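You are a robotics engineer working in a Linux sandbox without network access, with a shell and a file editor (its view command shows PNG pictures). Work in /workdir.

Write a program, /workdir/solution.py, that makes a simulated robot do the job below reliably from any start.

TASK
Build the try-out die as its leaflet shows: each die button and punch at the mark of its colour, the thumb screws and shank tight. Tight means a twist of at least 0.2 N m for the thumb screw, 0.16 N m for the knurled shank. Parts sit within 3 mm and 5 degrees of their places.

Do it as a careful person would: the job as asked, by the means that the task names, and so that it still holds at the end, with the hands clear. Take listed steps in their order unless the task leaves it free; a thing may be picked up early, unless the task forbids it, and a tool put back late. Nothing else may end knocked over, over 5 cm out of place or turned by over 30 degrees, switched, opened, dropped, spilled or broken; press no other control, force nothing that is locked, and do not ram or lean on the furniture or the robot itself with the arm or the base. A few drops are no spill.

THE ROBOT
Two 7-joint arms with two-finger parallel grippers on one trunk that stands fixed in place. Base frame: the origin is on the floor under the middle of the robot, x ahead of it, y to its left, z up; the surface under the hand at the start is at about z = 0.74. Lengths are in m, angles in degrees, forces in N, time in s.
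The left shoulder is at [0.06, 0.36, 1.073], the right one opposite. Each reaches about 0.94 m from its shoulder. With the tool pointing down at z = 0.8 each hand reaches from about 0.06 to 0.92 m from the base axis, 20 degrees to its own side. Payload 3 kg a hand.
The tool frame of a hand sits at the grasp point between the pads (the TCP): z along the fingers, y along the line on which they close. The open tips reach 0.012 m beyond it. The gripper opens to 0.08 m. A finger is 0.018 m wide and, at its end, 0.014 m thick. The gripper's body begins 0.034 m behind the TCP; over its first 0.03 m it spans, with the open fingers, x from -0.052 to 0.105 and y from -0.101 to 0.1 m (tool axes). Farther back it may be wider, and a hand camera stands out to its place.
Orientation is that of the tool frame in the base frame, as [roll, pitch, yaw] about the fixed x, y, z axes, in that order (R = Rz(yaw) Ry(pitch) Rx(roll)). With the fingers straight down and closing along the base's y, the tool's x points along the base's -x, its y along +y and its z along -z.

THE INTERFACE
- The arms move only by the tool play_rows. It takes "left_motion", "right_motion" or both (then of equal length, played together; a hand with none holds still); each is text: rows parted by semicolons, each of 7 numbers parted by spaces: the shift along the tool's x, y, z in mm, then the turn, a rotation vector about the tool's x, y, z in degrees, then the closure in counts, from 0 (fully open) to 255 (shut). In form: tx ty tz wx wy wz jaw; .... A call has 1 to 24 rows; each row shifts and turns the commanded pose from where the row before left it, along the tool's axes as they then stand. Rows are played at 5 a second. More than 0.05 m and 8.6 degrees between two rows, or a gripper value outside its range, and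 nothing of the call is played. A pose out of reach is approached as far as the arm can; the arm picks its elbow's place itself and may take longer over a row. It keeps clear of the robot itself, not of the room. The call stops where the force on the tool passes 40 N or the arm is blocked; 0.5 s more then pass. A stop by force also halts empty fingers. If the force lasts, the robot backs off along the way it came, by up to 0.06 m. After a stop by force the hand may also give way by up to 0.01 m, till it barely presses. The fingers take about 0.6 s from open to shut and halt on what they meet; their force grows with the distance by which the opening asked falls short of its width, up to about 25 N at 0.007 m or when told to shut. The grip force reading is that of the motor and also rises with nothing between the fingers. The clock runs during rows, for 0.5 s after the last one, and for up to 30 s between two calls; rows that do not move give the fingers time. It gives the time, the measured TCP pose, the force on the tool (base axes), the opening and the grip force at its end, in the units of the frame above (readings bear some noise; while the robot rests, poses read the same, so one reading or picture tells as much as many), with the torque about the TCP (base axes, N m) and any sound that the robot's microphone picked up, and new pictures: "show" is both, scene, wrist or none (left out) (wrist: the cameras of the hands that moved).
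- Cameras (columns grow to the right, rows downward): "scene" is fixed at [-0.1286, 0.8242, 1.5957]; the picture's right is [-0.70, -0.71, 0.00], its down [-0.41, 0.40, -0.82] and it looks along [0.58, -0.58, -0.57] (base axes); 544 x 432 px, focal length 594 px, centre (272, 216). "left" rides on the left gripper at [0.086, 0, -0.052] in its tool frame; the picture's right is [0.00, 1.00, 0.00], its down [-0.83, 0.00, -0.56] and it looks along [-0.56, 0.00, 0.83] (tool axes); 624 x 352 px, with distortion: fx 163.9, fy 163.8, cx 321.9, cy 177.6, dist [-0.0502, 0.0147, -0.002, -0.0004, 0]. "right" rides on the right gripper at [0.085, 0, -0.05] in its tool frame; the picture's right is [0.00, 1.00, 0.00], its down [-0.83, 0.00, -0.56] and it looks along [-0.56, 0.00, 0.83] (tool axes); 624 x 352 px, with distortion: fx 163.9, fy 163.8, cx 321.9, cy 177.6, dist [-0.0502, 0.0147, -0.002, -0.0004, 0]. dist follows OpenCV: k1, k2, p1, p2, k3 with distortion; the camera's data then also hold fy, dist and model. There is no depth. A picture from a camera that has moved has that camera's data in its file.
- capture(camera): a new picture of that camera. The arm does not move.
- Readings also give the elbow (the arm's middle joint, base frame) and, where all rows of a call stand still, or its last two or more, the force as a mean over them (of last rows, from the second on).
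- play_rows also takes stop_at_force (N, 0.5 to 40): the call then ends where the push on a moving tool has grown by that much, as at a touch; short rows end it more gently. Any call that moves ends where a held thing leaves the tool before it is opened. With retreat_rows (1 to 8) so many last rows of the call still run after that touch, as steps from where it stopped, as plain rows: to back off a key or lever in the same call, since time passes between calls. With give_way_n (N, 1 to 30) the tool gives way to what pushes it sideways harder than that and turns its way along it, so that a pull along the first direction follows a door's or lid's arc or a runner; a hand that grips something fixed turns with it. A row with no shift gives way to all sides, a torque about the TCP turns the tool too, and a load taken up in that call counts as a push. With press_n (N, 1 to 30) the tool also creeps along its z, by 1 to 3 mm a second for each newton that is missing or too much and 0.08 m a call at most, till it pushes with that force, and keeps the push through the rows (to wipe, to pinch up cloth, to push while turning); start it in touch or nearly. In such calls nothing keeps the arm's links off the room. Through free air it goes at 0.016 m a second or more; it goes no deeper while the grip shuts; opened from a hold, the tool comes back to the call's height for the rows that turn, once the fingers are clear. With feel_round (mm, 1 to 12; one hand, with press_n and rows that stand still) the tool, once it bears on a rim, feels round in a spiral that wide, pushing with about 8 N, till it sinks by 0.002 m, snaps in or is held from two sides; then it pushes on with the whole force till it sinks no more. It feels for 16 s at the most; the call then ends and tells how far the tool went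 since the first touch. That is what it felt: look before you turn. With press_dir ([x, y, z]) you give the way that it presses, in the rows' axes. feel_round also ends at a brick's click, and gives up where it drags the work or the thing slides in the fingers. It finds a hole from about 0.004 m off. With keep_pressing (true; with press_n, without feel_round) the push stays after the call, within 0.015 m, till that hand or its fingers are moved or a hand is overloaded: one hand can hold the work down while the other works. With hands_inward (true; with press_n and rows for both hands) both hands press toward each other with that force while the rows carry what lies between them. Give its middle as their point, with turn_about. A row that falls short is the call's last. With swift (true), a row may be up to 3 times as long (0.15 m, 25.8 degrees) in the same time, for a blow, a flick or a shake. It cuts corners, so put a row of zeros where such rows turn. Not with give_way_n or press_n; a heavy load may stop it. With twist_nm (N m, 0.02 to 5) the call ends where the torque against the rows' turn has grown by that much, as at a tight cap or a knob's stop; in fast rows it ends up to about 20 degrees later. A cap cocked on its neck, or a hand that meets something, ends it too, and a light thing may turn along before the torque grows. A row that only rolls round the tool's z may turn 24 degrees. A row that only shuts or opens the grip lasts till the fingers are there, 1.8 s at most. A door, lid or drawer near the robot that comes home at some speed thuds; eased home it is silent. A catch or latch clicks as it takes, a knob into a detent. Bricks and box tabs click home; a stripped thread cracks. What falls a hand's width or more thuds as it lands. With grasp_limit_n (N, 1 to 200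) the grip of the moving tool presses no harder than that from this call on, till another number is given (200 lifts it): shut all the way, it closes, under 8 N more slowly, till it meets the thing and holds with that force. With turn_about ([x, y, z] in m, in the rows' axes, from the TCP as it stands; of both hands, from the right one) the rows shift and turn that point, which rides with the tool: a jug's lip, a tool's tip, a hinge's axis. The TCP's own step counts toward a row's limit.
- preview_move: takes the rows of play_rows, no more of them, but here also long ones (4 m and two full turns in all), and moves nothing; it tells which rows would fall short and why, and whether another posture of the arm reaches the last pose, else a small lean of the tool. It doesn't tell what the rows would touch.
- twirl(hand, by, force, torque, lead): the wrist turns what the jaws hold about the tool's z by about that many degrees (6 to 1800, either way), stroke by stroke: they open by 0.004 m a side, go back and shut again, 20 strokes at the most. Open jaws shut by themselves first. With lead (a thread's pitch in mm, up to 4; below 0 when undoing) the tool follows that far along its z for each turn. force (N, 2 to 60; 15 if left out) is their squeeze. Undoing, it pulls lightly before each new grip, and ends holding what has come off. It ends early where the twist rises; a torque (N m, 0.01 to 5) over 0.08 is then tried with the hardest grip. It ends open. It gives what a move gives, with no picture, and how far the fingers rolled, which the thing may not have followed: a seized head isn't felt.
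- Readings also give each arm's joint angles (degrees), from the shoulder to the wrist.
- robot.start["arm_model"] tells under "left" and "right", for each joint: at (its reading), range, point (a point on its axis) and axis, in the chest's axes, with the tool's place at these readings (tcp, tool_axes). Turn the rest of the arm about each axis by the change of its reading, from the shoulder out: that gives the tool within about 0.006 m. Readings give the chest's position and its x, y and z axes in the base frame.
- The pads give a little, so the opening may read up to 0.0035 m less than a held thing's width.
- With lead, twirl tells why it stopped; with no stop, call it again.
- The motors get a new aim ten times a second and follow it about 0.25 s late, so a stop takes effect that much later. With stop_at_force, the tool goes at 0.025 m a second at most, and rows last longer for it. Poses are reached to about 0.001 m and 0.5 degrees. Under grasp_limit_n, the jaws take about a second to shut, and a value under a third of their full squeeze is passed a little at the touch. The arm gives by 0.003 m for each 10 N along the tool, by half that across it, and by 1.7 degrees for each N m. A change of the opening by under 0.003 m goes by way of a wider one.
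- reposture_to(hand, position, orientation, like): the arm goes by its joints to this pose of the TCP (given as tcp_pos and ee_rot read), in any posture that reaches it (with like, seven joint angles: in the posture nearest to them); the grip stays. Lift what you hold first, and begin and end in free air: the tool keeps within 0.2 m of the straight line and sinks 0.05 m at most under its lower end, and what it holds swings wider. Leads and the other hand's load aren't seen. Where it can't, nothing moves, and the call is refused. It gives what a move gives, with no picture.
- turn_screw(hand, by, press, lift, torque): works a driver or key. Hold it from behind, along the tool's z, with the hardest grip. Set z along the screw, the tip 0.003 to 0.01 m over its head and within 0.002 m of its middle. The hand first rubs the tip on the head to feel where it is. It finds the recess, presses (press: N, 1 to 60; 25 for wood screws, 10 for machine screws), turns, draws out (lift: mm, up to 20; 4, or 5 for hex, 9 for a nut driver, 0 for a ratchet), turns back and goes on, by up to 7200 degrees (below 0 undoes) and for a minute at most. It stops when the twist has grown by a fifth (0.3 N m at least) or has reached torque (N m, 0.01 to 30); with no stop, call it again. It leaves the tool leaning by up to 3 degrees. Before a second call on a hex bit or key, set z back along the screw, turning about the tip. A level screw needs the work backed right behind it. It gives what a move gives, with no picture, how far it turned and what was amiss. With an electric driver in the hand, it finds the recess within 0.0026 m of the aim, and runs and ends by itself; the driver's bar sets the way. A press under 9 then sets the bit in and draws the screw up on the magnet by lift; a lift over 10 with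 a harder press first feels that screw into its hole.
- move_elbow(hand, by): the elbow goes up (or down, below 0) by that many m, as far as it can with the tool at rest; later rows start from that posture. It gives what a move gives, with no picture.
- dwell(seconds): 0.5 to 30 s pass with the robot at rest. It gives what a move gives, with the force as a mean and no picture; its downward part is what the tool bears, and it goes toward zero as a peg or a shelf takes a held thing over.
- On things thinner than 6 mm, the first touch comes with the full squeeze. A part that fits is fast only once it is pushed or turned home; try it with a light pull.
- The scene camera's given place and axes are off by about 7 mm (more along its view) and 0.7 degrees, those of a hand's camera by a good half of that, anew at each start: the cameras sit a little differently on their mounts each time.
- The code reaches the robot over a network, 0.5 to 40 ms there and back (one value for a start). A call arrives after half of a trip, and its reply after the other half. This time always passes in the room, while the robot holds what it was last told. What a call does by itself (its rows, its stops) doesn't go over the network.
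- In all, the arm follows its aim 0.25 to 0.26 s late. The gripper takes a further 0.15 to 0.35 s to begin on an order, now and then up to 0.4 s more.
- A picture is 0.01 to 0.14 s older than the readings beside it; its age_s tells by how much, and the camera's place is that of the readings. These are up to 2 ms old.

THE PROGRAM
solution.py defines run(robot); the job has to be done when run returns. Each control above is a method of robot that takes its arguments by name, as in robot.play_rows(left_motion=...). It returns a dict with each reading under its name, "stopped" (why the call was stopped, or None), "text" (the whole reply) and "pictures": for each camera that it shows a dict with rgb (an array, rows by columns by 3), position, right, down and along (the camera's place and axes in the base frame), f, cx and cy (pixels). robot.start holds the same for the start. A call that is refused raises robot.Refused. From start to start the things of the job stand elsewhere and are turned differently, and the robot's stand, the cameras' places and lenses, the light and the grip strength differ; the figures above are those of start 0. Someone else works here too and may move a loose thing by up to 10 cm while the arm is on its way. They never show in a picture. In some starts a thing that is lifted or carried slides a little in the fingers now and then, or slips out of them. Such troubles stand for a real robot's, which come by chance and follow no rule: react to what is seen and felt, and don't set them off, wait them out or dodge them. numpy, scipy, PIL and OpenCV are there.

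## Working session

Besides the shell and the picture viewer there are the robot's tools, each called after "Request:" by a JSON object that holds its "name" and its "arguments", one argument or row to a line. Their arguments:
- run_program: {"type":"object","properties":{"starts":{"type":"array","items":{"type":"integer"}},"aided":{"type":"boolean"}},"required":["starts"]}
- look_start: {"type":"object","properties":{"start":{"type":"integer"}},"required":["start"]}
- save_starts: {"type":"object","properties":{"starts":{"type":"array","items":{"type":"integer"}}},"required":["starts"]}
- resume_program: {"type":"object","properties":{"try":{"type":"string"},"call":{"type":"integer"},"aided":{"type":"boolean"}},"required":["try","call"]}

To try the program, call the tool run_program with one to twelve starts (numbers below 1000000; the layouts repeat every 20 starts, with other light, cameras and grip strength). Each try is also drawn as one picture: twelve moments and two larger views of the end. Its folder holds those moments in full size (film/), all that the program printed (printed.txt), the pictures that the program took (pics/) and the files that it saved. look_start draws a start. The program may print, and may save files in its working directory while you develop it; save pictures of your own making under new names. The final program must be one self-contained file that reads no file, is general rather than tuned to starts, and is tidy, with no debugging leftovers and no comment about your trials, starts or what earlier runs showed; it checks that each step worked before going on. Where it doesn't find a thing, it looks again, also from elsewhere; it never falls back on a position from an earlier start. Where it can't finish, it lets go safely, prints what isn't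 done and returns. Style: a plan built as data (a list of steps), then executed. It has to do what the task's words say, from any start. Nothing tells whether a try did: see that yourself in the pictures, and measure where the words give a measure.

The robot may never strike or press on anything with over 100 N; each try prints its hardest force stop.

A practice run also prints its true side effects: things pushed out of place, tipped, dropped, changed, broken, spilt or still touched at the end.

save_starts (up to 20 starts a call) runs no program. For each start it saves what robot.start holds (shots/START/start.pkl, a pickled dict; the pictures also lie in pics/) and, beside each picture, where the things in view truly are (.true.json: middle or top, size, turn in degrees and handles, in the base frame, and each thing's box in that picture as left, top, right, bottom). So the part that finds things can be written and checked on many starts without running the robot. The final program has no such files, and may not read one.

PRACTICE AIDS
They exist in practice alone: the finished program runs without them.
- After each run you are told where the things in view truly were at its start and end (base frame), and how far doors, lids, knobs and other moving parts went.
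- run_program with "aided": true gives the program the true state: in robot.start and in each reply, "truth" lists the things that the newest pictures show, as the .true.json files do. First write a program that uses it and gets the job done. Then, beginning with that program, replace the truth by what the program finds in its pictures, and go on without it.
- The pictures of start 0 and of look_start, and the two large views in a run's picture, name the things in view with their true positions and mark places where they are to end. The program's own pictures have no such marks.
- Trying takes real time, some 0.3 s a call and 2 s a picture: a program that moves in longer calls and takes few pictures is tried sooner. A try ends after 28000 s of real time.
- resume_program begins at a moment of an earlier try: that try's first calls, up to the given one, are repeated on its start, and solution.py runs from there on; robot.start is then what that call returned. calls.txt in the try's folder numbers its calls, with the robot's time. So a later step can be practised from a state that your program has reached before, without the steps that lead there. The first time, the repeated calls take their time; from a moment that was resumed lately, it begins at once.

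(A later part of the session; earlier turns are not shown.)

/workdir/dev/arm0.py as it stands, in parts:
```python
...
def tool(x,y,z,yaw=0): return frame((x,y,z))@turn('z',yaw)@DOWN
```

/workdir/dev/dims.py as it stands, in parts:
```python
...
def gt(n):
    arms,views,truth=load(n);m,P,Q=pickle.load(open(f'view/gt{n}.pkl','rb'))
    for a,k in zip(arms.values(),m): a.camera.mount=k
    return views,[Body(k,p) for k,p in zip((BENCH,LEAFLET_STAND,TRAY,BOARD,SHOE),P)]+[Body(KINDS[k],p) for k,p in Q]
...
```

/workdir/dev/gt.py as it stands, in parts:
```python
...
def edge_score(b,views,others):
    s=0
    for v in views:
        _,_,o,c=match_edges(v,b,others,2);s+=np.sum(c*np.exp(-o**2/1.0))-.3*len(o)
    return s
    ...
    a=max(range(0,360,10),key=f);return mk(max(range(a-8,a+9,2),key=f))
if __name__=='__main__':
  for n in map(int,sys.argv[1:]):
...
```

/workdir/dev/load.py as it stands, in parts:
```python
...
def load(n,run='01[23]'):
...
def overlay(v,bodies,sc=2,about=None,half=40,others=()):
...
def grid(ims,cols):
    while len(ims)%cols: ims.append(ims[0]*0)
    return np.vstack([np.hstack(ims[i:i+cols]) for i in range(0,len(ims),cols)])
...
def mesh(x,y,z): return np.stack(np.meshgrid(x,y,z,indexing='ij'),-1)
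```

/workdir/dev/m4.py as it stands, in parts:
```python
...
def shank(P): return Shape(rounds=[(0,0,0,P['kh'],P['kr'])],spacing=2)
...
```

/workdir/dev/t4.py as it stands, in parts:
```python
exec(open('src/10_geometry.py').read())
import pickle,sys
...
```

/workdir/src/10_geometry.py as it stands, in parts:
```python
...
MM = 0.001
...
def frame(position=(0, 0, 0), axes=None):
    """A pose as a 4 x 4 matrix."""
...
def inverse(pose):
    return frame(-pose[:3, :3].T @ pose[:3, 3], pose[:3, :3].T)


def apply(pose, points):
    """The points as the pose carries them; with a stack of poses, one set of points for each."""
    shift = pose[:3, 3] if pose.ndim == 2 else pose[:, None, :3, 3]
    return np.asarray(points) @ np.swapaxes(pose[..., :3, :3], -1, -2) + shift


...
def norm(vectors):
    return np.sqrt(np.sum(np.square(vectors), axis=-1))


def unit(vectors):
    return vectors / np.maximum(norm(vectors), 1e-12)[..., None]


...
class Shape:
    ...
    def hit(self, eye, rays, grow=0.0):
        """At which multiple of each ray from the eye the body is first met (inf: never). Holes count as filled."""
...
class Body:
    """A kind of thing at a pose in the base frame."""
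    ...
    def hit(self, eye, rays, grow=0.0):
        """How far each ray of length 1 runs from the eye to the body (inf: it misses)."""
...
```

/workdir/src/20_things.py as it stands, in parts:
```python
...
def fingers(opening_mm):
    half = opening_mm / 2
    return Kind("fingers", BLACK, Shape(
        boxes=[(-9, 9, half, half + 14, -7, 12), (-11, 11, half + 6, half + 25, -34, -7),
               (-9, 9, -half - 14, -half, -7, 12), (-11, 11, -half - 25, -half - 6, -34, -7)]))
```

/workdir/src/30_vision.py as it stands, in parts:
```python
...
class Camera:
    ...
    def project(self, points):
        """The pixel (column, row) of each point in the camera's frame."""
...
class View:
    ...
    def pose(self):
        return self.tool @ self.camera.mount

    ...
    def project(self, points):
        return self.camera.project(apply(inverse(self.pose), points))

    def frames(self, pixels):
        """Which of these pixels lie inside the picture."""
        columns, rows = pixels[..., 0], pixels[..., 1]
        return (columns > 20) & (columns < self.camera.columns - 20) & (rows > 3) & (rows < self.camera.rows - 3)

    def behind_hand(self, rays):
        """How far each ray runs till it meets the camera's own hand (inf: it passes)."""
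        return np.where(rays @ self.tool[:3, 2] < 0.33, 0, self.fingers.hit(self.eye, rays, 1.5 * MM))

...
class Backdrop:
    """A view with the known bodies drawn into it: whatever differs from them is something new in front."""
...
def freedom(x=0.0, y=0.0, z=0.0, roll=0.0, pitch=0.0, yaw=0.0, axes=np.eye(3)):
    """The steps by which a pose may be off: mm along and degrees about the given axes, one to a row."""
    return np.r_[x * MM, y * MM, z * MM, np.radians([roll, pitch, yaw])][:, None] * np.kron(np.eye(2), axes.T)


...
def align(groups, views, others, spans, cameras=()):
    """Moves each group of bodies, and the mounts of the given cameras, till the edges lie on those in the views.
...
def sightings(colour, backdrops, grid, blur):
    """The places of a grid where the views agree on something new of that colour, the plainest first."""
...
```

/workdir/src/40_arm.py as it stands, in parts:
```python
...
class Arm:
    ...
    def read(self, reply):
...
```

```bash
cd /workdir && export OMP_NUM_THREADS=1 && python - <<'EOF'
s=open('src/10_geometry.py').read()
s=s.replace("    return frame(-pose[:3, :3].T @ pose[:3, 3], pose[:3, :3].T)","    return np.linalg.inv(pose)")
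open('src/10_geometry.py','w').write(s)
EOF
(python dev/t5.py $(seq 0 9) > /tmp/a.txt & python dev/t5.py $(seq 10 19) > /tmp/b.txt; wait; cat /tmp/a.txt /tmp/b.txt | grep board | sed 's/ t0.0//g; s/  */ /g; s/740. //g; s/.*shoe//')
python dev/gt.py $(seq 0 9) > /tmp/a.txt & python dev/gt.py $(seq 10 19) > /tmp/b.txt; wait; cat /tmp/a.txt; python dev/dims.py
```

```text
 [ 613. -175.2 ] y69.0 [([0.613, -0.175], 69.0)] [-2.7 3.5 3.2 -0.2 -0.1 -0.3] [ 1.3 -0.8 -12.4 -0.4 -0.2 -0.5]
 [ 624.9 -126. ] y-135.6 [([0.625, -0.126], -136.0)] [ 0.9 5.4 -6.3 -0.3 0.2 0. ] [ 1.1 3.4 6.5 0.2 -0.1 0. ]
 [ 657.9 -281. ] y-100.8 [([0.658, -0.281], -101.0)] [ 0.6 3.6 -8.4 0. 0.2 0.1] [ 2.2 3.8 1.2 -0. -0.1 -0.6]
 [ 275.4 -598.3 ] y54.4 [([0.276, -0.598], 54.0)] [ 0. 0. 0. 0. -0. 0.] [ 6.1 -2.6 -0.5 -0.2 0. -0.2]
 [ 601.1 -171.9 ] y-268.9 [([0.601, -0.172], 91.0)] [-5.1 4.6 -5.8 -0.1 -0.1 0.4] [-1.1 -0.1 -5.5 0.1 0.2 0.4]
 [ 600.7 -160.2 ] y-83.8 [([0.601, -0.16], -84.0)] [ 1.7 6.7 -8.2 -0.2 0.2 0.3] [ 1.1 -0.1 7.6 0. 0. 0.3]
 [ 625.7 -163.5 ] y-243.8 [([0.626, -0.164], 116.0)] [-0.9 0.4 0.1 0. 0.7 0.1] [-1.8 -1.7 -5.5 -0.2 0.3 -0. ]
 [ 614.1 -179.4 ] y-61.1 [([0.614, -0.179], -61.0)] [ -2.2 4.5 -10.8 -0.4 0.6 -0.1] [ 0.9 -1.3 5.5 0. 0.2 0.3]
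 [ 642.5 -244.8 ] y-253.7 [([0.642, -0.245], 106.0)] [ 2.2 3.6 -2.8 0.4 -0.1 -0.3] [ 1.1 1.1 -3.2 -0.2 0.1 -0.3]
 [577.7 -96. ] y-103.7 [([0.578, -0.096], -104.0)] [-0.3 6.1 5.5 0.2 -0.4 0.2] [ 5.8 4.8 -4.4 -0.4 0. -0.5]
 [ 622.5 -214.3 ] y-234.7 [([0.623, -0.214], 125.0)] [ 2.5 4.3 -7.7 -0.1 0.5 0.1] [-1.7 2.7 2.8 -0.4 0.5 -0.2]
 [ 621.2 -163.5 ] y-44.1 [([0.621, -0.164], -44.0)] [-1.2 5.6 -1.3 0.1 0.3 -0.5] [-1.9 2.4 -8.5 -0. 0.3 -0. ]
 [ 609.5 -134.7 ] y-64.3 [([0.61, -0.135], -64.0)] [-0.1 2.6 -0.5 0.2 0.1 0.4] [-2.4 2.8 -9.4 0.1 -0.3 -0. ]
 [613.8 -75.3 ] y-238.7 [([0.614, -0.075], 121.0)] [-1.6 3. 1.4 0.4 0.2 0.2] [-4.7 -0.3 -0.4 -0. -0.1 -0.4]
 [ 622.9 -109.6 ] y-70.4 [([0.623, -0.11], -70.0)] [ 3.6 2. -4.2 0.3 0.1 -0.2] [ 1.2 -1.6 7.5 -0.1 0. -0.5]
 [615.3 -46.7 ] y-32.6 [([0.615, -0.047], -33.0)] [ 0.9 0.8 -4.2 0.3 -0.1 -0.3] [ 2.8 0.4 -2.8 0.2 0.5 -0.2]
 [ 618.1 -105.9 ] y-157.9 [([0.618, -0.106], -158.0)] [ -0.1 2. -10.1 -0.1 -0.2 0.1] [-1.3 3. 6.1 -0.1 0. -0.1]
 [ 618.4 -105.6 ] y-247.4 [([0.618, -0.106], 113.0)] [ 3.9 2.8 5.2 0. -0. -0.3] [-0.1 0.4 -2. -0.3 0.1 -0.4]
 [634.6 1.2 ] y62.8 [([0.635, 0.001], 63.0)] [ 4.4 2.6 0.2 0.3 -0. -0.5] [ 1.8 0.6 -0.9 -0.2 -0.1 -0. ]
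 [ 598.8 -183.4 ] y-78.3 [([0.599, -0.183], -78.0)] [ 3.4 1.2 -0.9 -0.4 0.2 -0. ] [-0.5 -0.3 5.7 0.1 0.3 -0. ]
0 15 [ 0.1 -0.1  0.3 -0.  -0.   0. ] [ 0.1 -0.5  0.1 -0.1 -0.   0.1]
1 16 [-0.4 -0.5  0.5 -0.1  0.   0.1] [-0.3 -0.1  0.2  0.   0.1  0. ]
2 15 [-0.4 -0.3  0.4 -0.1  0.  -0. ] [-0.1  0.   0.2  0.   0.   0. ]
3 15 [ 0.  0.  0.  0. -0.  0.] [ 0.  -0.2  0.3 -0.  -0.   0. ]
4 16 [-0.4 -0.3  0.3 -0.1  0.   0.1] [-0.  -0.   0.2 -0.  -0.  -0. ]
5 15 [-0.1 -0.4  0.4 -0.  -0.   0. ] [ 0.1 -0.1  0.3 -0.  -0.   0. ]
6 16 [-0.1 -0.4  0.5 -0.1  0.   0. ] [-0.1 -0.1  0.1  0.   0.   0.1]
7 15 [-0.4 -0.7  0.7 -0.1 -0.  -0. ] [-0.   0.   0.4  0.   0.   0. ]
8 15 [-0.3 -0.4  0.5 -0.1  0.   0.1] [-0.3 -0.1  0.4  0.   0.   0.1]
9 15 [-0.1  0.1  0.5 -0.  -0.   0. ] [-0.2 -0.2  0.2 -0.   0.   0.1]
parts tray
   (-99.8,99.9,-119.8,119.9,1.0,11.9) (63.1,87.0,-34.9,115.1,46.9,64.7) (63.2,87.0,-34.9,-27.3,12.4,46.5) (63.0,86.9,107.2,114.9,12.6,46.5) (-39.9,40.0,-101.9,-78.1,12.3,38.4)
   (-0.0,95.0,11.8,17.7,2.9) (-0.1,35.8,11.2,18.5,3.2) (0.0,-25.9,12.1,17.9,2.9) (-72.1,-92.9,11.7,17.7,3.5) (-72.1,-44.9,11.7,17.8,3.5) (-72.0,50.0,12.0,18.0,3.0) (-72.0,95.0,12.0,18.0,3.0)
   (74.7,-10.0,47.0,64.5,6.6) (74.7,40.1,47.0,64.6,6.6) (74.7,90.1,47.0,64.7,6.6) (-24.2,-89.9,13.0,38.0,4.0) (23.8,-90.0,13.0,38.0,4.0)
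plate board
   (-99.9,99.6,-99.8,99.8,0.5,11.7) (-95.2,94.3,-39.7,-30.2,11.7,22.0) (-95.1,94.2,30.5,39.7,11.3,22.1)
die shoe
   (-99.9,99.8,-39.9,39.9,0.5,22.1)
   (-76.0,0.0,22.1,102.8,6.0) (75.9,-0.0,22.1,102.7,6.0)
   (-25.0,-0.0,14.0,21.8,8.9) (-0.0,-0.0,14.0,21.8,8.9) (25.0,-0.0,14.0,21.8,8.9)
   (-30.9,-19.1,-32.8,-27.1,22.2,22.2) (-6.3,6.2,-33.2,-26.7,22.1,22.1) (19.0,30.9,-32.9,-27.1,22.2,22.2)
gold die button
   (0.0,0.0,0.2,20.0,7.8)
   (0.0,0.0,-0.2,20.1,2.8)
gold punch
   (0.0,0.0,0.6,13.8,2.4) (0.0,0.0,14.3,51.0,5.3) (0.0,0.0,50.7,59.2,7.3)
black die button
   (0.0,0.0,0.3,20.1,7.9)
   (0.0,0.0,-0.2,20.3,3.9)
black punch
   (0.0,0.0,0.9,14.0,3.4) (0.0,0.0,14.3,51.0,5.3) (0.0,0.0,50.9,59.1,7.4)
silver die button
   (0.0,0.0,0.2,20.0,7.8)
   (0.0,0.0,0.1,20.1,4.8)
silver punch
   (0.0,0.0,0.5,13.7,4.4) (0.0,0.0,14.0,51.0,5.4) (0.0,0.0,50.7,59.3,7.3)
brass collar
   (0.0,0.0,0.0,16.1,11.8)
   (0.0,0.0,0.1,15.8,6.9)
die spring
   (0.0,0.0,0.0,30.1,10.8)
   (0.0,0.0,0.2,30.1,7.0)
guide plate
   (-89.9,89.8,-20.0,19.9,0.7,10.0)
   (-75.9,-0.2,0.0,9.8,6.8) (76.0,-0.2,0.0,9.9,7.0) (-25.0,-0.1,0.0,9.8,3.7) (0.0,-0.1,0.0,9.8,4.7) (25.0,-0.1,0.0,9.9,5.8)
   (-31.1,-19.0,-18.7,-11.8,10.0,10.0) (-6.2,6.1,-18.0,-11.8,10.2,10.2)
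punch plate
   (-90.0,89.9,-19.8,19.9,-0.2,12.1)
   (-76.1,-0.1,0.0,11.9,7.1) (76.0,-0.1,0.0,12.0,7.0) (-25.1,-0.1,0.0,12.0,6.8) (-0.1,-0.1,0.0,12.0,6.8) (24.9,-0.1,0.0,11.9,6.8) (-48.1,-0.1,0.0,12.0,4.1) (48.0,-0.1,0.0,12.0,4.1)
top plate
   (-61.9,61.9,-19.8,19.8,0.4,16.0)
   (-0.0,-0.0,16.2,25.4,3.7)
   (-25.0,0.0,0.0,9.0,9.0) (0.0,0.0,0.0,9.0,9.0) (25.0,0.0,0.0,9.0,9.0) (-48.1,-0.1,0.0,15.9,4.1) (48.0,-0.1,0.0,15.9,4.1)
thumb screw
   (0.0,0.0,0.1,24.2,2.7) (0.0,0.0,24.1,32.4,6.3) (0.0,0.0,32.3,41.9,12.4)
knurled shank
   (0.0,0.0,0.7,39.3,12.5)
   (0.0,0.0,0.0,12.0,5.0)
```

```bash
cd /workdir && mkdir -p data && cat > dev/label.py <<'EOF'
exec(open('/workdir/dev/dims.py').read().split("def prim")[0])
def cls(k):
    n=k.name
    for i,w in ((1,'bench'),(2,'tray'),(2,'board'),(3,'shoe'),(4,'guide'),(5,'punch plate'),(6,'top plate'),(7,'gold'),(7,'brass'),(8,'spring'),(9,'black'),(9,'shank'),(10,'silver'),(10,'screw')):
        if w in n: return i
    return 0
def labels(v,B,unsure=()):
    "class + 16*end + 32*bore; 15 = ignore"
    rays=v.camera.rays@v.pose[:3,:3].T.astype('f');eye=v.eye;depth=np.full(len(rays),np.inf,'f');lab=np.zeros(len(rays),'uint8')
    for b in B:
        d=b.hit(eye,rays);m=d<depth
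        if not m.any(): continue
        depth[m]=d[m];c=np.full(m.sum(),cls(b.kind),'uint8')
        if b.kind.is_round:
            L=apply(inverse(b.pose),eye+rays[m]*d[m,None]);end=(np.abs(L[:,2]-b.shape.high[2])<5e-5)|(np.abs(L[:,2])<5e-5);c+=(16*end).astype('uint8')
            for x,y,z0,z1,r in b.shape.holes: c+=(32*(end&(norm(L[:,:2])<r)&(L[:,2]<z1+1e-4))).astype('uint8')
        if b.kind is LEAFLET_STAND: c[apply(inverse(b.pose),eye+rays[m]*d[m,None])[:,0]>.002]=15
        lab[m]=c
    for b in unsure: lab[b.hit(eye,rays,.006)<depth]=15
    lab[v.fingers.hit(eye,rays,2.5*MM)<depth-.004]=15;lab[v.fingers.hit(eye,rays,0)<depth]=15;lab[v.fingers.hit(eye,rays,-2.5*MM)<depth]=0
    lab[rays@v.tool[:3,2]<.33]=15
    return lab.reshape(v.rgb.shape[:2])
PAL=np.array([(90,90,90),(140,120,100),(60,120,60),(160,60,20),(190,190,150),(60,20,60),(0,100,255),(0,200,230),(0,0,200),(0,0,0),(255,255,255)]+[(255,0,255)]*5,'uint8')
def pack(v): return np.clip(v.rgb*.8+.5,0,255).astype('uint8')
if __name__=='__main__':
  for n in map(int,sys.argv[1:]):
    views,B=gt(n);arms=load(n)[0]
    for a in arms.values():
        w=[v for v in views if v.d['arm']==a.name]
        if w: a.camera.mount=w[0].camera.mount;views.append(a.first_view)
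    np.save(f'data/s{n}.npy',np.array([np.dstack([pack(v),labels(v,B)]) for v in views]))
EOF
cat > dev/train.py <<'EOF'
import numpy as np,cv2,glob,sys,time,pickle,os
from scipy.linalg.blas import sgemm
cv2.setNumThreads(0)
def acc(a,b,c): sgemm(1.,b.T,a.T,1.,c.T,overwrite_c=1)
class Net:
    def __init__(s,C,share):
        r=np.random.default_rng(0);s.down=[1,2,3,3,3] if share else [1,2,3,7,8];s.up=[6,5,4,4] if share else [6,5,4,9]
        s.W=[(r.normal(size=(9,3 if i==0 else C,C))*np.sqrt((2 if i not in(4,5,6,9) else 1)/(9*(3 if i==0 else C)))).astype('f') for i in range(7 if share else 10)]+[(r.normal(size=(C,13))*.1).astype('f')]
        s.b=[np.zeros(w.shape[-1],'f') for w in s.W]
    def conv(s,x,i):
        N,H,W,C=x.shape;p=np.zeros((N,H+2,W+2,C),'f');p[:,1:-1,1:-1]=x;p=p.reshape(-1,C);w=s.W[i];O=w.shape[-1];m=len(p)-2*(W+3)
        y=np.empty((len(p),O),'f');y[:]=s.b[i];off=[a*(W+2)+b for a in range(3) for b in range(3)]
        for a in range(0,m,4096):
            e=min(m,a+4096)
            for k,o in enumerate(off): acc(p[o+a:o+e],w[k],y[a:e])
        y=np.maximum(y.reshape(N,H+2,W+2,O)[:,:H,:W],0)
        def back(g):
            G=np.zeros((N,H+2,W+2,O),'f');np.multiply(g,y>0,out=G[:,:H,:W]);G=G.reshape(-1,O);s.gb[i]+=np.ones(len(G),'f')@G;d=np.zeros_like(p);wt=np.ascontiguousarray(w.transpose(0,2,1))
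            for a in range(0,m,4096):
                e=min(m,a+4096)
                for k,o in enumerate(off):
                    s.gW[i][k]+=p[o+a:o+e].T@G[a:e]
                    if i: acc(G[a:e],wt[k],d[o+a:o+e])
            return d.reshape(N,H+2,W+2,C)[:,1:-1,1:-1]
        return y,back
    def level(s,x,l):
        a,b1=s.conv(x,s.down[l])
        if l==4: return a,b1
        c,b2=s.level(pool(a)*.25,l+1);y,b3=s.conv(a+up(c),s.up[l])
        def back(g):
            g=b3(g);return b1(g+up(b2(pool(g))*.25))
        return y,back
    def __call__(s,x):
        a,b1=s.conv(x,0);h,b2=s.level(a,0);hf=h.reshape(-1,h.shape[-1])
        def back(g):
            s.gW=[np.zeros_like(w) for w in s.W];s.gb=[np.zeros_like(w) for w in s.b]
            s.gW[-1]+=(g@hf).T;s.gb[-1]+=g.sum(1);b1(b2((g.T@s.W[-1].T).reshape(h.shape)))
        return s.W[-1].T@hf.T+s.b[-1][:,None],back
def pool(a): a=a[:,::2]+a[:,1::2];return a[:,:,::2]+a[:,:,1::2]
def up(a): return a.repeat(2,2).repeat(2,1)
MIX=np.array([[1/3,4,0],[1/3,-4,-4],[1/3,0,4]],'f')
def feats(rgb): return np.log((rgb+10)/100).astype('f')@MIX
def index(files):
    D=[np.load(f,mmap_mode='r') for f in files];S=[]
    for k,(f,d) in enumerate(zip(files,D)):
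        g=f[:-4]+'.idx'
        if not os.path.exists(g) or os.path.getmtime(g)<os.path.getmtime(f):
            s=[]
            for i,im in enumerate(d):
                c=im[...,3]&15
                for j in range(3,11):
                    n,_,st,ce=cv2.connectedComponentsWithStats((c==j).astype('uint8'))
                    s+=[(i,*ce[q],j,st[q,4]) for q in range(1,n) if st[q,4]>25]
            pickle.dump(s,open(g,'wb'))
        S+=[(k,*r) for r in pickle.load(open(g,'rb'))]
    S=np.array(S);p=np.array([0,0,0,.6,1,.8,.3,.6,.5,1.2,2])[S[:,4].astype(int)]*np.minimum(S[:,5],500)**.6
    return D,S,np.cumsum(p)/p.sum()
def batch(I,r,n,Z=64,aug=True):
    D,S,P=I;X=[];Y=[]
    for _ in range(n):
        k,i,x,y,c,area=S[np.searchsorted(P,r.random())];j=24+np.sqrt(area)/2*(c<7)
        if r.random()<.2: x,y=r.uniform(0,624),r.uniform(0,260)
        z=int(Z*np.exp(r.uniform(-.25,.2))) if aug and r.random()<.3 else Z
        x=int(np.clip(x+r.uniform(-j,j)-z/2,0,624-z));y=int(np.clip(y+r.uniform(-j,j)-z/2,0,352-z))
        a=np.array(D[int(k)][int(i),y:y+z,x:x+z]);im=a[...,:3].astype('f')/.8;l=a[...,3]
        if z!=Z: im=np.maximum(cv2.resize(im,(Z,Z),interpolation=cv2.INTER_CUBIC),0);l=cv2.resize(l,(Z,Z),interpolation=cv2.INTER_NEAREST_EXACT)
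        if aug:
            if r.random()<.25: im=cv2.GaussianBlur(im,(0,0),r.uniform(.3,.8))
            m=im.mean(-1,keepdims=True);im=np.maximum(m+(im-m)*np.float32(np.exp(r.normal()*.08)),0)
            im=120*(im/120)**np.float32(np.exp(r.normal()*.06))*np.exp(r.normal()*.13+r.normal(size=3)*.012).astype('f')
            if r.random()<.3: im=np.maximum(im+r.standard_normal(im.shape,'f')*np.float32(r.uniform(0,2.5)),0)
            if r.random()<.5: im,l=im[:,::-1],l[:,::-1]
            if r.random()<.5: q=r.integers(4);im,l=np.rot90(im,q),np.rot90(l,q)
        X.append(im);Y.append(l)
    return feats(np.array(X)),np.array(Y).ravel()
CW=np.array([.25,1,1,1,1,1,1,1.5,1.5,1.7,1.7,0,0,0,0,0],'f')
def loss(z,y):
    c=y&15;w=CW[c];c=np.minimum(c,10);p=np.exp(z[:11]-z[:11].max(0));p/=p.sum(0);i=np.arange(len(c));L=-(w*np.log(p[c,i]+1e-9)).mean()
    p[c,i]-=1;g=np.zeros_like(z);g[:11]=p*w;m=np.flatnonzero((c>=7)&(w>0));q=1/(1+np.exp(-np.clip(z[11:,m],-20,20)));t=np.array([y[m]&16>0,y[m]&32>0]);g[11:,m]=q-t
    return L,g/len(c)
def evaluate(net,I):
    r=np.random.default_rng(1);M=np.zeros((16,11));E=[]
    for _ in range(60):
        x,y=batch(I,r,8,aug=False);z=net(x)[0];np.add.at(M,(y&15,z[:11].argmax(0)),1);m=((y&15)>=7)&((y&15)<15);E+=list((z[11,m]>0)==(y[m]&16>0))
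    M=M[:11];return ' '.join('%.0f'%v for v in 100*np.diag(M)/(M.sum(0)+M.sum(1)-np.diag(M)+1))+' end %.1f'%(100*np.mean(E))
if __name__=='__main__':
    name,C,share,secs,lr=sys.argv[1],int(sys.argv[2]),int(sys.argv[3]),float(sys.argv[4]),float(sys.argv[5]);net=Net(C,share)
    if len(sys.argv)>6: net.W,net.b=pickle.load(open(sys.argv[6],'rb'))
    F=sorted(glob.glob('/workdir/data/*.npy'));val=F[3::10];T=index([f for f in F if f not in val or os.environ.get('ALL')]);V=index(val);r=np.random.default_rng(int(time.time()))
    P=net.W+net.b;m=[0*p for p in P];v=[0*p for p in P];t0=time.time();it=0;Ls=[];nxt=.25
    while (u:=(time.time()-t0)/secs)<1:
        x,y=batch(T,r,8);z,back=net(x);L,g=loss(z,y);back(g);it+=1;Ls.append(L);a=lr*min(1,it/200)*min(1,(1.003-u)*1.5);G=net.gW+net.gb
        k=min(1,1/np.sqrt(sum(float((g*g).sum()) for g in G)))
        for p,g,mm,vv in zip(P,G,m,v):
            g=g*k;mm+=.1*(g-mm);vv+=.005*(g*g-vv);p-=a*(mm/(np.sqrt(vv/(1-.995**it))+1e-8)+.02*p*(p.ndim>1))
        if u>nxt: nxt+=.25;print(it,'%.3f'%np.mean(Ls[-500:]),evaluate(net,V),flush=True);pickle.dump((net.W,net.b),open(f'/workdir/data/{name}.net','wb'))
    print(it,'%.3f'%np.mean(Ls[-500:]),evaluate(net,V));pickle.dump((net.W,net.b),open(f'/workdir/data/{name}.net','wb'))
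EOF
export OMP_NUM_THREADS=1; python dev/label.py $(seq 0 9) & python dev/label.py $(seq 10 19); wait; du -sh data; python dev/train.py a 16 1 5 3e-3 | tail -1; python dev/train.py a 16 1 300 4e-3 > /tmp/a.txt & python dev/train.py b 12 0 300 4e-3 > /tmp/b.txt; wait; cat /tmp/a.txt /tmp/b.txt
```

```text
4.0K	dataTraceback (most recent call last):
  File "/workdir/dev/label.py", line 29, in <module>
    w=[v for v in views if v.d['arm']==a.name]
                           ^^^
AttributeError: 'View' object has no attribute 'd'
Traceback (most recent call last):
  File "/workdir/dev/label.py", line 29, in <module>
    w=[v for v in views if v.d['arm']==a.name]
                           ^^^
AttributeError: 'View' object has no attribute 'd'
Traceback (most recent call last):
  File "/workdir/dev/train.py", line 89, in <module>
    F=sorted(glob.glob('/workdir/data/*.npy'));val=F[3::10];T=index([f for f in F if f not in val or os.environ.get('ALL')]);V=index(val);r=np.random.default_rng(int(time.time()))
                                                              ~~~~~^^^^^^^^^^^^^^^^^^^^^^^^^^^^^^^^^^^^^^^^^^^^^^^^^^^^^^^^^
  File "/workdir/dev/train.py", line 56, in index
    S=np.array(S);p=np.array([0,0,0,.6,1,.8,.3,.6,.5,1.2,2])[S[:,4].astype(int)]*np.minimum(S[:,5],500)**.6
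                                                             ~^^^^^
IndexError: too many indices for array: array is 1-dimensional, but 2 were indexed
Traceback (most recent call last):
  File "/workdir/dev/train.py", line 89, in <module>
    F=sorted(glob.glob('/workdir/data/*.npy'));val=F[3::10];T=index([f for f in F if f not in val or os.environ.get('ALL')]);V=index(val);r=np.random.default_rng(int(time.time()))
                                                              ~~~~~^^^^^^^^^^^^^^^^^^^^^^^^^^^^^^^^^^^^^^^^^^^^^^^^^^^^^^^^^
  File "/workdir/dev/train.py", line 56, in index
    S=np.array(S);p=np.array([0,0,0,.6,1,.8,.3,.6,.5,1.2,2])[S[:,4].astype(int)]*np.minimum(S[:,5],500)**.6
                                                             ~^^^^^
IndexError: too many indices for array: array is 1-dimensional, but 2 were indexed
Traceback (most recent call last):
  File "/workdir/dev/train.py", line 89, in <module>
    F=sorted(glob.glob('/workdir/data/*.npy'));val=F[3::10];T=index([f for f in F if f not in val or os.environ.get('ALL')]);V=index(val);r=np.random.default_rng(int(time.time()))
                                                              ~~~~~^^^^^^^^^^^^^^^^^^^^^^^^^^^^^^^^^^^^^^^^^^^^^^^^^^^^^^^^^
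  File "/workdir/dev/train.py", line 56, in index
    S=np.array(S);p=np.array([0,0,0,.6,1,.8,.3,.6,.5,1.2,2])[S[:,4].astype(int)]*np.minimum(S[:,5],500)**.6
                                                             ~^^^^^
IndexError: too many indices for array: array is 1-dimensional, but 2 were indexed
```

```bash
cd /workdir && sed -i "s/w=\[v for v in views if v.d\['arm'\]==a.name\]/w=[v for v in views if hasattr(v,'d') and v.d['arm']==a.name]/" dev/label.py && cat > dev/shank.py <<'EOF'
exec(open('/workdir/dev/dims.py').read().split("def prim")[0])
ims=[]
for n in map(int,sys.argv[2:]):
    views,B=gt(n)
    if not any(b.kind is SHANK for b in B):
        sv=[v for v in views if norm(v.eye-B[2].middle)<.35][::2];backs=[Backdrop(v,B) for v in sv]
        g=apply(B[2].pose,mesh(np.arange(-.13,.2,.004),np.arange(-.25,.25,.004),np.arange(.02,.06,.006)));C=[]
        for p in sightings(BLACK,backs,g,(2,2,1))[:5]:
            for z in (.74,.752):
                b=Body(SHANK,frame((*p[:2],z)));align([([b],freedom(5,5))],sv,B[1:],(6,5,4,3,3,2,2));C.append((edge_score(b,sv,B[1:]),b))
        sc,b=max(C,key=lambda c:c[0]);B.append(b);print(n,round(sc),pr(b.pose))
        m,P,Q=pickle.load(open(f'view/gt{n}.pkl','rb'));pickle.dump((m,P,Q+[(b.kind.name,b.pose)]),open(f'view/gt{n}.pkl','wb'))
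    for b in B[5:]:
        if b.kind is SHANK or b.tilt>6:
            v=min((v for v in views if v.frames(v.project(b.middle)) and v.project(b.middle)[1]>40 and v.behind_hand(unit(b.middle-v.eye)[None])[0]>1),key=lambda v:norm(v.eye-b.middle));im=overlay(v,[b],2,b.middle,40).copy();cv2.putText(im,str(n),(2,14),0,.5,(0,255,255));ims.append(im)
cv2.imwrite(f'view/{sys.argv[1]}.png',grid(ims,12))
EOF
export OMP_NUM_THREADS=1; python dev/shank.py a $(seq 0 9) & python dev/shank.py b $(seq 10 19); wait; python -c "
import cv2,numpy as np
cv2.imwrite('view/a.png',np.vstack([cv2.imread('view/a.png'),cv2.imread('view/b.png')]))"
```

```text
10 271 [681.  127.2 752. ] y0.0 t0.0
0 234 [698.8 184.  752. ] y0.0 t0.0
2 208 [677.7 106.2 752. ] y0.0 t0.0
3 192 [ 612.4 -368.7  752. ] y0.0 t0.0
5 255 [691.9 186.1 752. ] y0.0 t0.0
7 193 [691.8 174.1 752. ] y0.0 t0.0
8 193 [668.9 132.2 752. ] y0.0 t0.0
9 185 [629.9 273.2 752. ] y0.0 t0.0Traceback (most recent call last):
  File "/workdir/dev/shank.py", line 11, in <module>
    sc,b=max(C,key=lambda c:c[0]);B.append(b);print(n,round(sc),pr(b.pose))
         ~~~^^^^^^^^^^^^^^^^^^^^^
ValueError: max() iterable argument is empty
Traceback (most recent call last):
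  File "<string>", line 3, in <module>
    cv2.imwrite('view/a.png',np.vstack([cv2.imread('view/a.png'),cv2.imread('view/b.png')]))
                             ~~~~~~~~~^^^^^^^^^^^^^^^^^^^^^^^^^^^^^^^^^^^^^^^^^^^^^^^^^^^^^
ValueError: all the input array dimensions except for the concatenation axis must match exactly, but along dimension 1, the array at index 0 has size 1920 and the array at index 1 has size 1630
```

View /workdir/view/a.png

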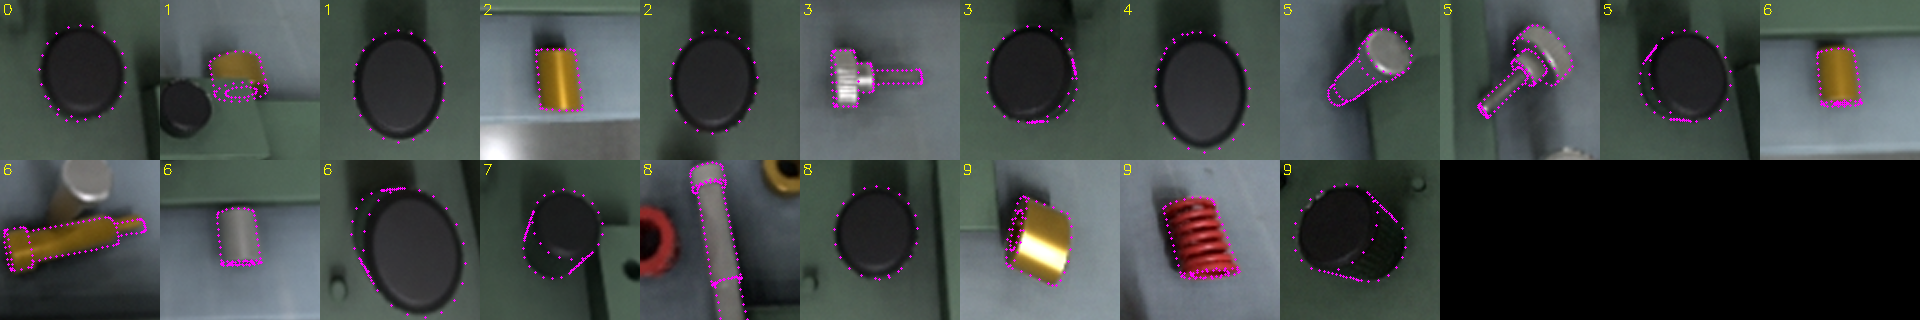

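```bash
cd /workdir && python - <<'EOF'
s=open('dev/shank.py').read()
s=s.replace("ims=[]\n","""ims=[]
_c=colours_in
def colours_in(rgb):
    c=_c(rgb);g=cv2.GaussianBlur(rgb,(0,0),1);m=((g.max(-1)<70)&(g[...,1]-g[...,2]<3)).ravel();c[:,m]=0;c[BLACK,m]=1;return c
""")
open('dev/shank.py','w').write(s)
EOF
export OMP_NUM_THREADS=1; python dev/shank.py a $(seq 10 19) & python dev/label.py $(seq 0 9); wait
```

```text
11 7 [544.3 122.4 740. ] y0.0 t0.0
12 224 [668.7 229.2 752. ] y0.0 t0.0
15 225 [649.9 276.  752. ] y0.0 t0.0
16 199 [626. 222. 752.] y0.0 t0.0
17 183 [653.9 253.3 752. ] y0.0 t0.0
18 213 [654.9 308.3 752. ] y0.0 t0.0
19 260 [659.   93.1 752. ] y0.0 t0.0
```

View /workdir/view/a.png

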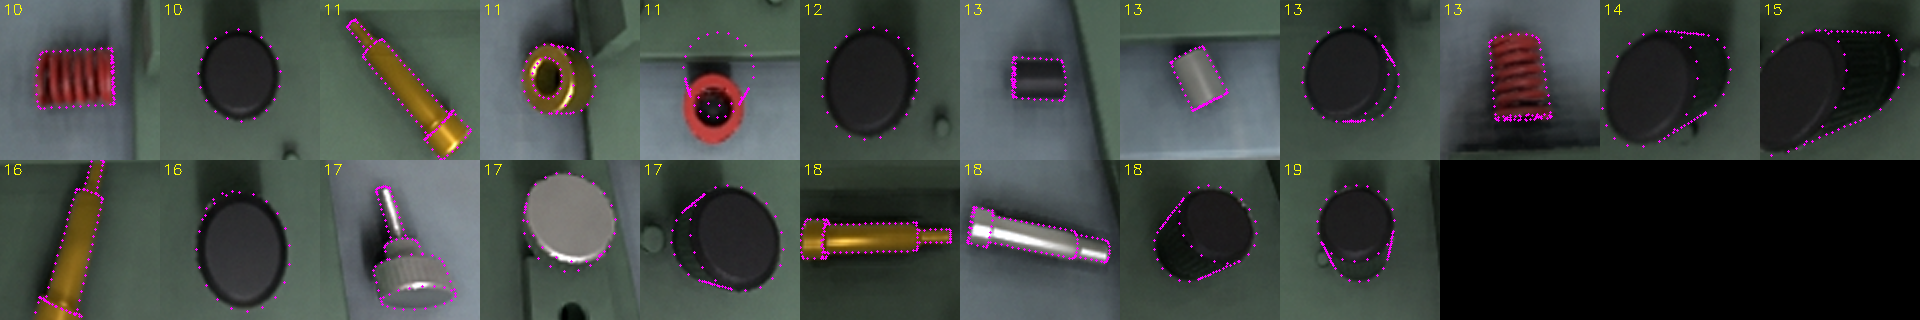

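```bash
cd /workdir && export OMP_NUM_THREADS=1; python dev/label.py 10 12 13 14 & python dev/label.py $(seq 15 19); wait; python dev/train.py a 16 1 5 3e-3 | tail -1; python dev/train.py a 16 1 300 4e-3 > /tmp/a.txt & python dev/train.py b 12 0 300 4e-3 > /tmp/b.txt; wait; cat /tmp/a.txt /tmp/b.txt
```

```text
109 1.573 0 59 80 0 0 0 41 12 0 0 0 end 65.5
2604 0.283 62 93 92 83 10 34 90 88 90 63 59 end 88.7
5179 0.237 74 94 93 83 58 48 92 89 90 73 68 end 88.7
7733 0.208 71 94 94 84 65 52 94 91 91 75 67 end 92.4
10236 0.184 79 95 94 83 71 57 94 91 92 78 73 end 92.5
2737 0.295 56 91 91 81 31 47 93 85 85 71 50 end 86.0
5554 0.243 70 94 93 82 34 45 89 88 89 68 66 end 85.0
8320 0.217 76 94 94 83 43 58 92 89 89 79 71 end 88.3
11017 0.189 78 95 94 83 55 61 93 90 90 82 74 end 90.4
```

```bash
cd /workdir && export OMP_NUM_THREADS=1; (nohup python dev/train.py a 16 1 2400 4e-3 data/a.net > /tmp/tra.txt 2>&1 &) ; python - <<'EOF'
exec(open('/workdir/dev/load.py').read())
for n in (0,19):
    arms,views,_=load(n)
    for v in views[::5]: print(v.d['arm'][0],v.tool[:3,3],v.d['joints'].round(),v.d['ik'].round(),((v.tool-v.d['aim'])[:3,3]/MM).round(1))
L=arms['left'].linkage;print(L.low,L.high,arms['right'].linkage.low,arms['right'].linkage.high,apply(inverse(L.tool),L.pivots)*1000)
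EOF
grep -n -i -B3 -A1 "stop" runs/013_start19/calls.txt | cut -c1-220 | head; grep -n "twirl" -r runs/011_start0/printed.txt | cut -c1-600 | head -3; cat dev/e9.py | tail -32
```

```text
l [0.59 0.04 0.9 ] [ 14.  26.  18. 111. -11.  44.  62.] [ 31.  25.   0. 111.  -0.  44.  55.] [0.7 0.2 0.2]
l [0.73 0.1  0.92] [  0.  43.  28.  82. -21.  60. -59.] [ 21.  40.   0.  83.  -0.  57. -70.] [ 0.1 -1.2 -0.4]
l [0.67 0.08 0.87] [ 13.  36.  13.  99. -10.  47.  29.] [24. 35.  0. 99. -0. 46. 23.] [0.  0.1 0. ]
l [0.77 0.22 0.85] [  2.  46.  11.  84. -10.  51.  15.] [11. 46.  0. 84. -0. 50. 10.] [-0.8 -0.6 -0.3]
l [0.53 0.25 0.85] [ -1.  13.  14. 141.  -7.  27.  17.] [ 14.  13.   0. 141.  -0.  26.  13.] [0.8 0.3 1.1]
l [0.63 0.37 0.85] [-12.  23.  11. 124.  -8.  33.   4.] [ -1.  23.  -0. 124.   0.  33.  -2.] [-0.9  1.   1.8]
l [0.75 0.36 0.85] [-7. 40.  9. 94. -8. 46.  4.] [ 0. 40.  0. 94.  0. 46. -1.] [ 0.1 -0.1  0.6]
r [ 0.73 -0.16  0.92] [  6.  36.  13.  90. -10.  55. -67.] [ 17.  35.   0.  90.  -0.  54. -72.] [ 0.4  0.7 -0.4]
r [ 0.74 -0.41  0.85] [ 0. 40. -6. 96.  5. 45. -7.] [-5. 39. -0. 96.  0. 45. -4.] [ 0.3  0.6 -0.4]
r [ 0.61 -0.18  0.87] [ 20.  22.  -1. 121.   1.  37.  19.] [ 18.  22.   0. 121.  -0.  37.  19.] [ 0.6 -0.2 -0.7]
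l [0.59 0.02 0.9 ] [ 22.  26.  11. 110.  -7.  44.  12.] [ 32.  25.   0. 110.  -0.  44.   8.] [ 0.1 -0.2 -1.3]
l [0.66 0.07 0.85] [ 25.  37.   0. 100.  -0.  44.  25.] [ 25.  37.   0. 100.  -0.  43.  25.] [-0.6  0.7  1.7]
l [0.52 0.13 0.85] [ 27.  17.  -0. 134.   0.  29.  26.] [ 27.  17.   0. 134.  -0.  29.  27.] [1.3 0.2 0.2]
l [0.59 0.2  0.85] [ 18.  22.  -1. 127.   1.  32.  16.] [ 16.  22.   0. 127.  -0.  32.  16.] [-0.4 -0.8 -0.4]
l [0.53 0.22 0.85] [ 19.  14.  -2. 140.   1.  27.  16.] [ 17.  14.   0. 140.  -0.  26.  17.] [0.8 0.2 0.2]
l [0.61 0.32 0.85] [  8.  21.  -4. 127.   3.  32.   2.] [  4.  21.  -0. 127.   0.  32.   4.] [-1.  -1.1  0.2]
r [ 0.59 -0.1   0.91] [ 19.  19.   7. 120.  -2.  42.   2.] [ 26.  20.   0. 119.  -0.  41.   1.] [-2.6 -0.3  8.2]
r [ 0.73 -0.59  0.92] [ -28.   38.   12.   87.   -8.   56. -105.] [ -19.   37.   -0.   88.    0.   55. -109.] [0.9 0.7 1.9]
r [ 0.67 -0.33  0.88] [  3.  25.   0. 114.   1.  40.   2.] [  3.  26.   0. 114.  -0.  39.   3.] [-0.5  1.   6.9]
r [ 0.66 -0.04  0.88] [24. 35.  5. 97. -3. 47. 30.] [28. 36.  0. 97. -0. 47. 28.] [-2.1  0.4  9. ]
[-164.  -99. -164.    6. -164.  -33. -209.] [164.  99. 164. 174. 164. 179. 119.] [-164.  -99. -164.    6. -164.  -33. -209.] [164.  99. 164. 174. 164. 179. 119.] [[ 500.02  162.45  -44.4 ]
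 [ 500.02  162.45  -44.4 ]
 [ 505.62  163.75 -360.3 ]
 [ 427.21  138.26 -361.8 ]
 [  83.8    27.09 -207.  ]
 [  83.8    27.09 -207.  ]
 [  -0.      0.   -100.  ]]
90:twirl t 402.9 [   0.    -2.9    7.8   -0.3    0.4 -141.3] F [ 0.1 -1.  -0.7] T [-0.03 -0.02  0.02] w 0.0384 0.1 ['fingers rolled: 1080.0', 'strokes: 8']
94:twirl t 468.1 [ -0.5  -4.3   6.1   0.3   0.3 135.6] F [-0.2 -0.1  0.1] T [ 0.03  0.01 -0.01] w 0.0377 0.0 ['fingers rolled: 601.0', 'strokes: 6']
99:twirl t 498.7 [  -0.9    0.5    9.4   -0.7   -0.3 -142. ] F [-0.5 -1.1  0.6] T [-0.06 -0.01 -0.01] w 0.0381 0.0 ['fingers rolled: 127.0', 'strokes: 3', 'stopped: it turns too hard, or the strokes slip, at about 0.14 N m']
    plate(.7575,-.4428,.770,-90,'guide')
    R.move(x.at(0,135,0),step=0.02,degrees=6); x.show(R,'guide',shoe=True)
    x.put(R,x.at(0,38+8+12,0),104-38-12,.05,'guide',slide=1,rows=5,high=0.88)
    R.move(tool(.6,-.4,.92,0))
    L.move(tool(.59,-.1,.9,0)); x.show(L,shoe=True)
    x.pick(L,.6675,.0065,.771,-20,.034); x.put(L,x.at(-76,48+31,-90),104-48,.032,'spring',slide=1,rows=4,high=.9)
    x.pick(L,.768,.145,.773,-75,.030); x.put(L,x.at(76,48+33,-90),104-48,.032,'spring',slide=1,rows=4,high=.9)
    L.move(tool(.55,.3,.95))
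    plate(.6135,-.4421,.771,-90,'punch plate')
    R.move(x.at(0,135,180),step=0.02,degrees=6); x.show(R,'punch plate',shoe=True)
    x.put(R,x.at(0,78+9,180),104-78,.05,'punch plate',slide=1,rows=5,high=0.88)
    R.move(tool(.6,-.4,.92,0))
    L.move(tool(.59,-.1,.9,0)); x.show(L,shoe=True)
    x.pick(L,.7728,.2461,.796,-30,.026); x.put(L,x.at(-25,39+56+8,-170),51-8,.024,'gold punch',slide=1,rows=8,high=.91)
    x.pick(L,.7788,.1941,.796,-30,.026); x.put(L,x.at(0,39+56+8,-170),51-8,.024,'black punch',slide=1,rows=8,high=.91)
    x.pick(L,.7472,.3572,.808,0,.026); x.put(L,x.at(25,39+56+8,-170),51-8,.024,'silver punch',slide=1,rows=8,high=.91)
    L.move(tool(.55,.3,.95))
    plate(.6854,-.4427,.773,-90,'top plate')
    R.move(tool(.55,-.15,1.0,0)); L.move(frame((.55,.0,.90))@turn('z',-90)@turn('y',-65)@DOWN); x.show(L); L.move(tool(.55,.3,.95))
    R.move(x.at(0,135,180),step=0.02,degrees=6); x.show(R,'top plate',shoe=True)
    x.put(R,x.at(0,90+11,180),9,.05,'top plate',rows=8,high=0.88)
    R.move(tool(.6,-.4,.92,0))
    L.move(tool(.59,-.1,.92,0)); x.show(L,shoe=True)
    for (px,py,pz),sx,z,key,entry,lead in (((.631,.148,.794),-48,82+40,'thumb',24,1.0),((.6705,.0842,.78),48,82+40,'thumb',24,1.0),((.6988,.1842,.787),0,106+35,'shank',10,1.25)):
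        x.pick(L,px,py,pz,-60,.036); t=x.at(sx,z,-150)
        L.move(shifted(t,UP*0.05)); L.home_in(shifted(t,UP*(entry+1.5)*MM),n=2); L.say('over',t)
        L.play([L.aim]*12,press_n=6,give_way_n=1); L.say('  in',t); x.show(L,key)
        for k in range(5):
            r=L.take(robot.twirl(hand='left',by=1080,force=15,torque=0.3,lead=lead)); L.aim=L.pose; L.jaw=int(255*(1-L.width/.08)); print(r['text'].split('chest axes')[1][60:]); L.say('twirl',t); x.show(L,key)
            if r['stopped']: break
        L.move(shifted(L.aim,UP*0.05))
    x.show(L,'',shoe=True)
```

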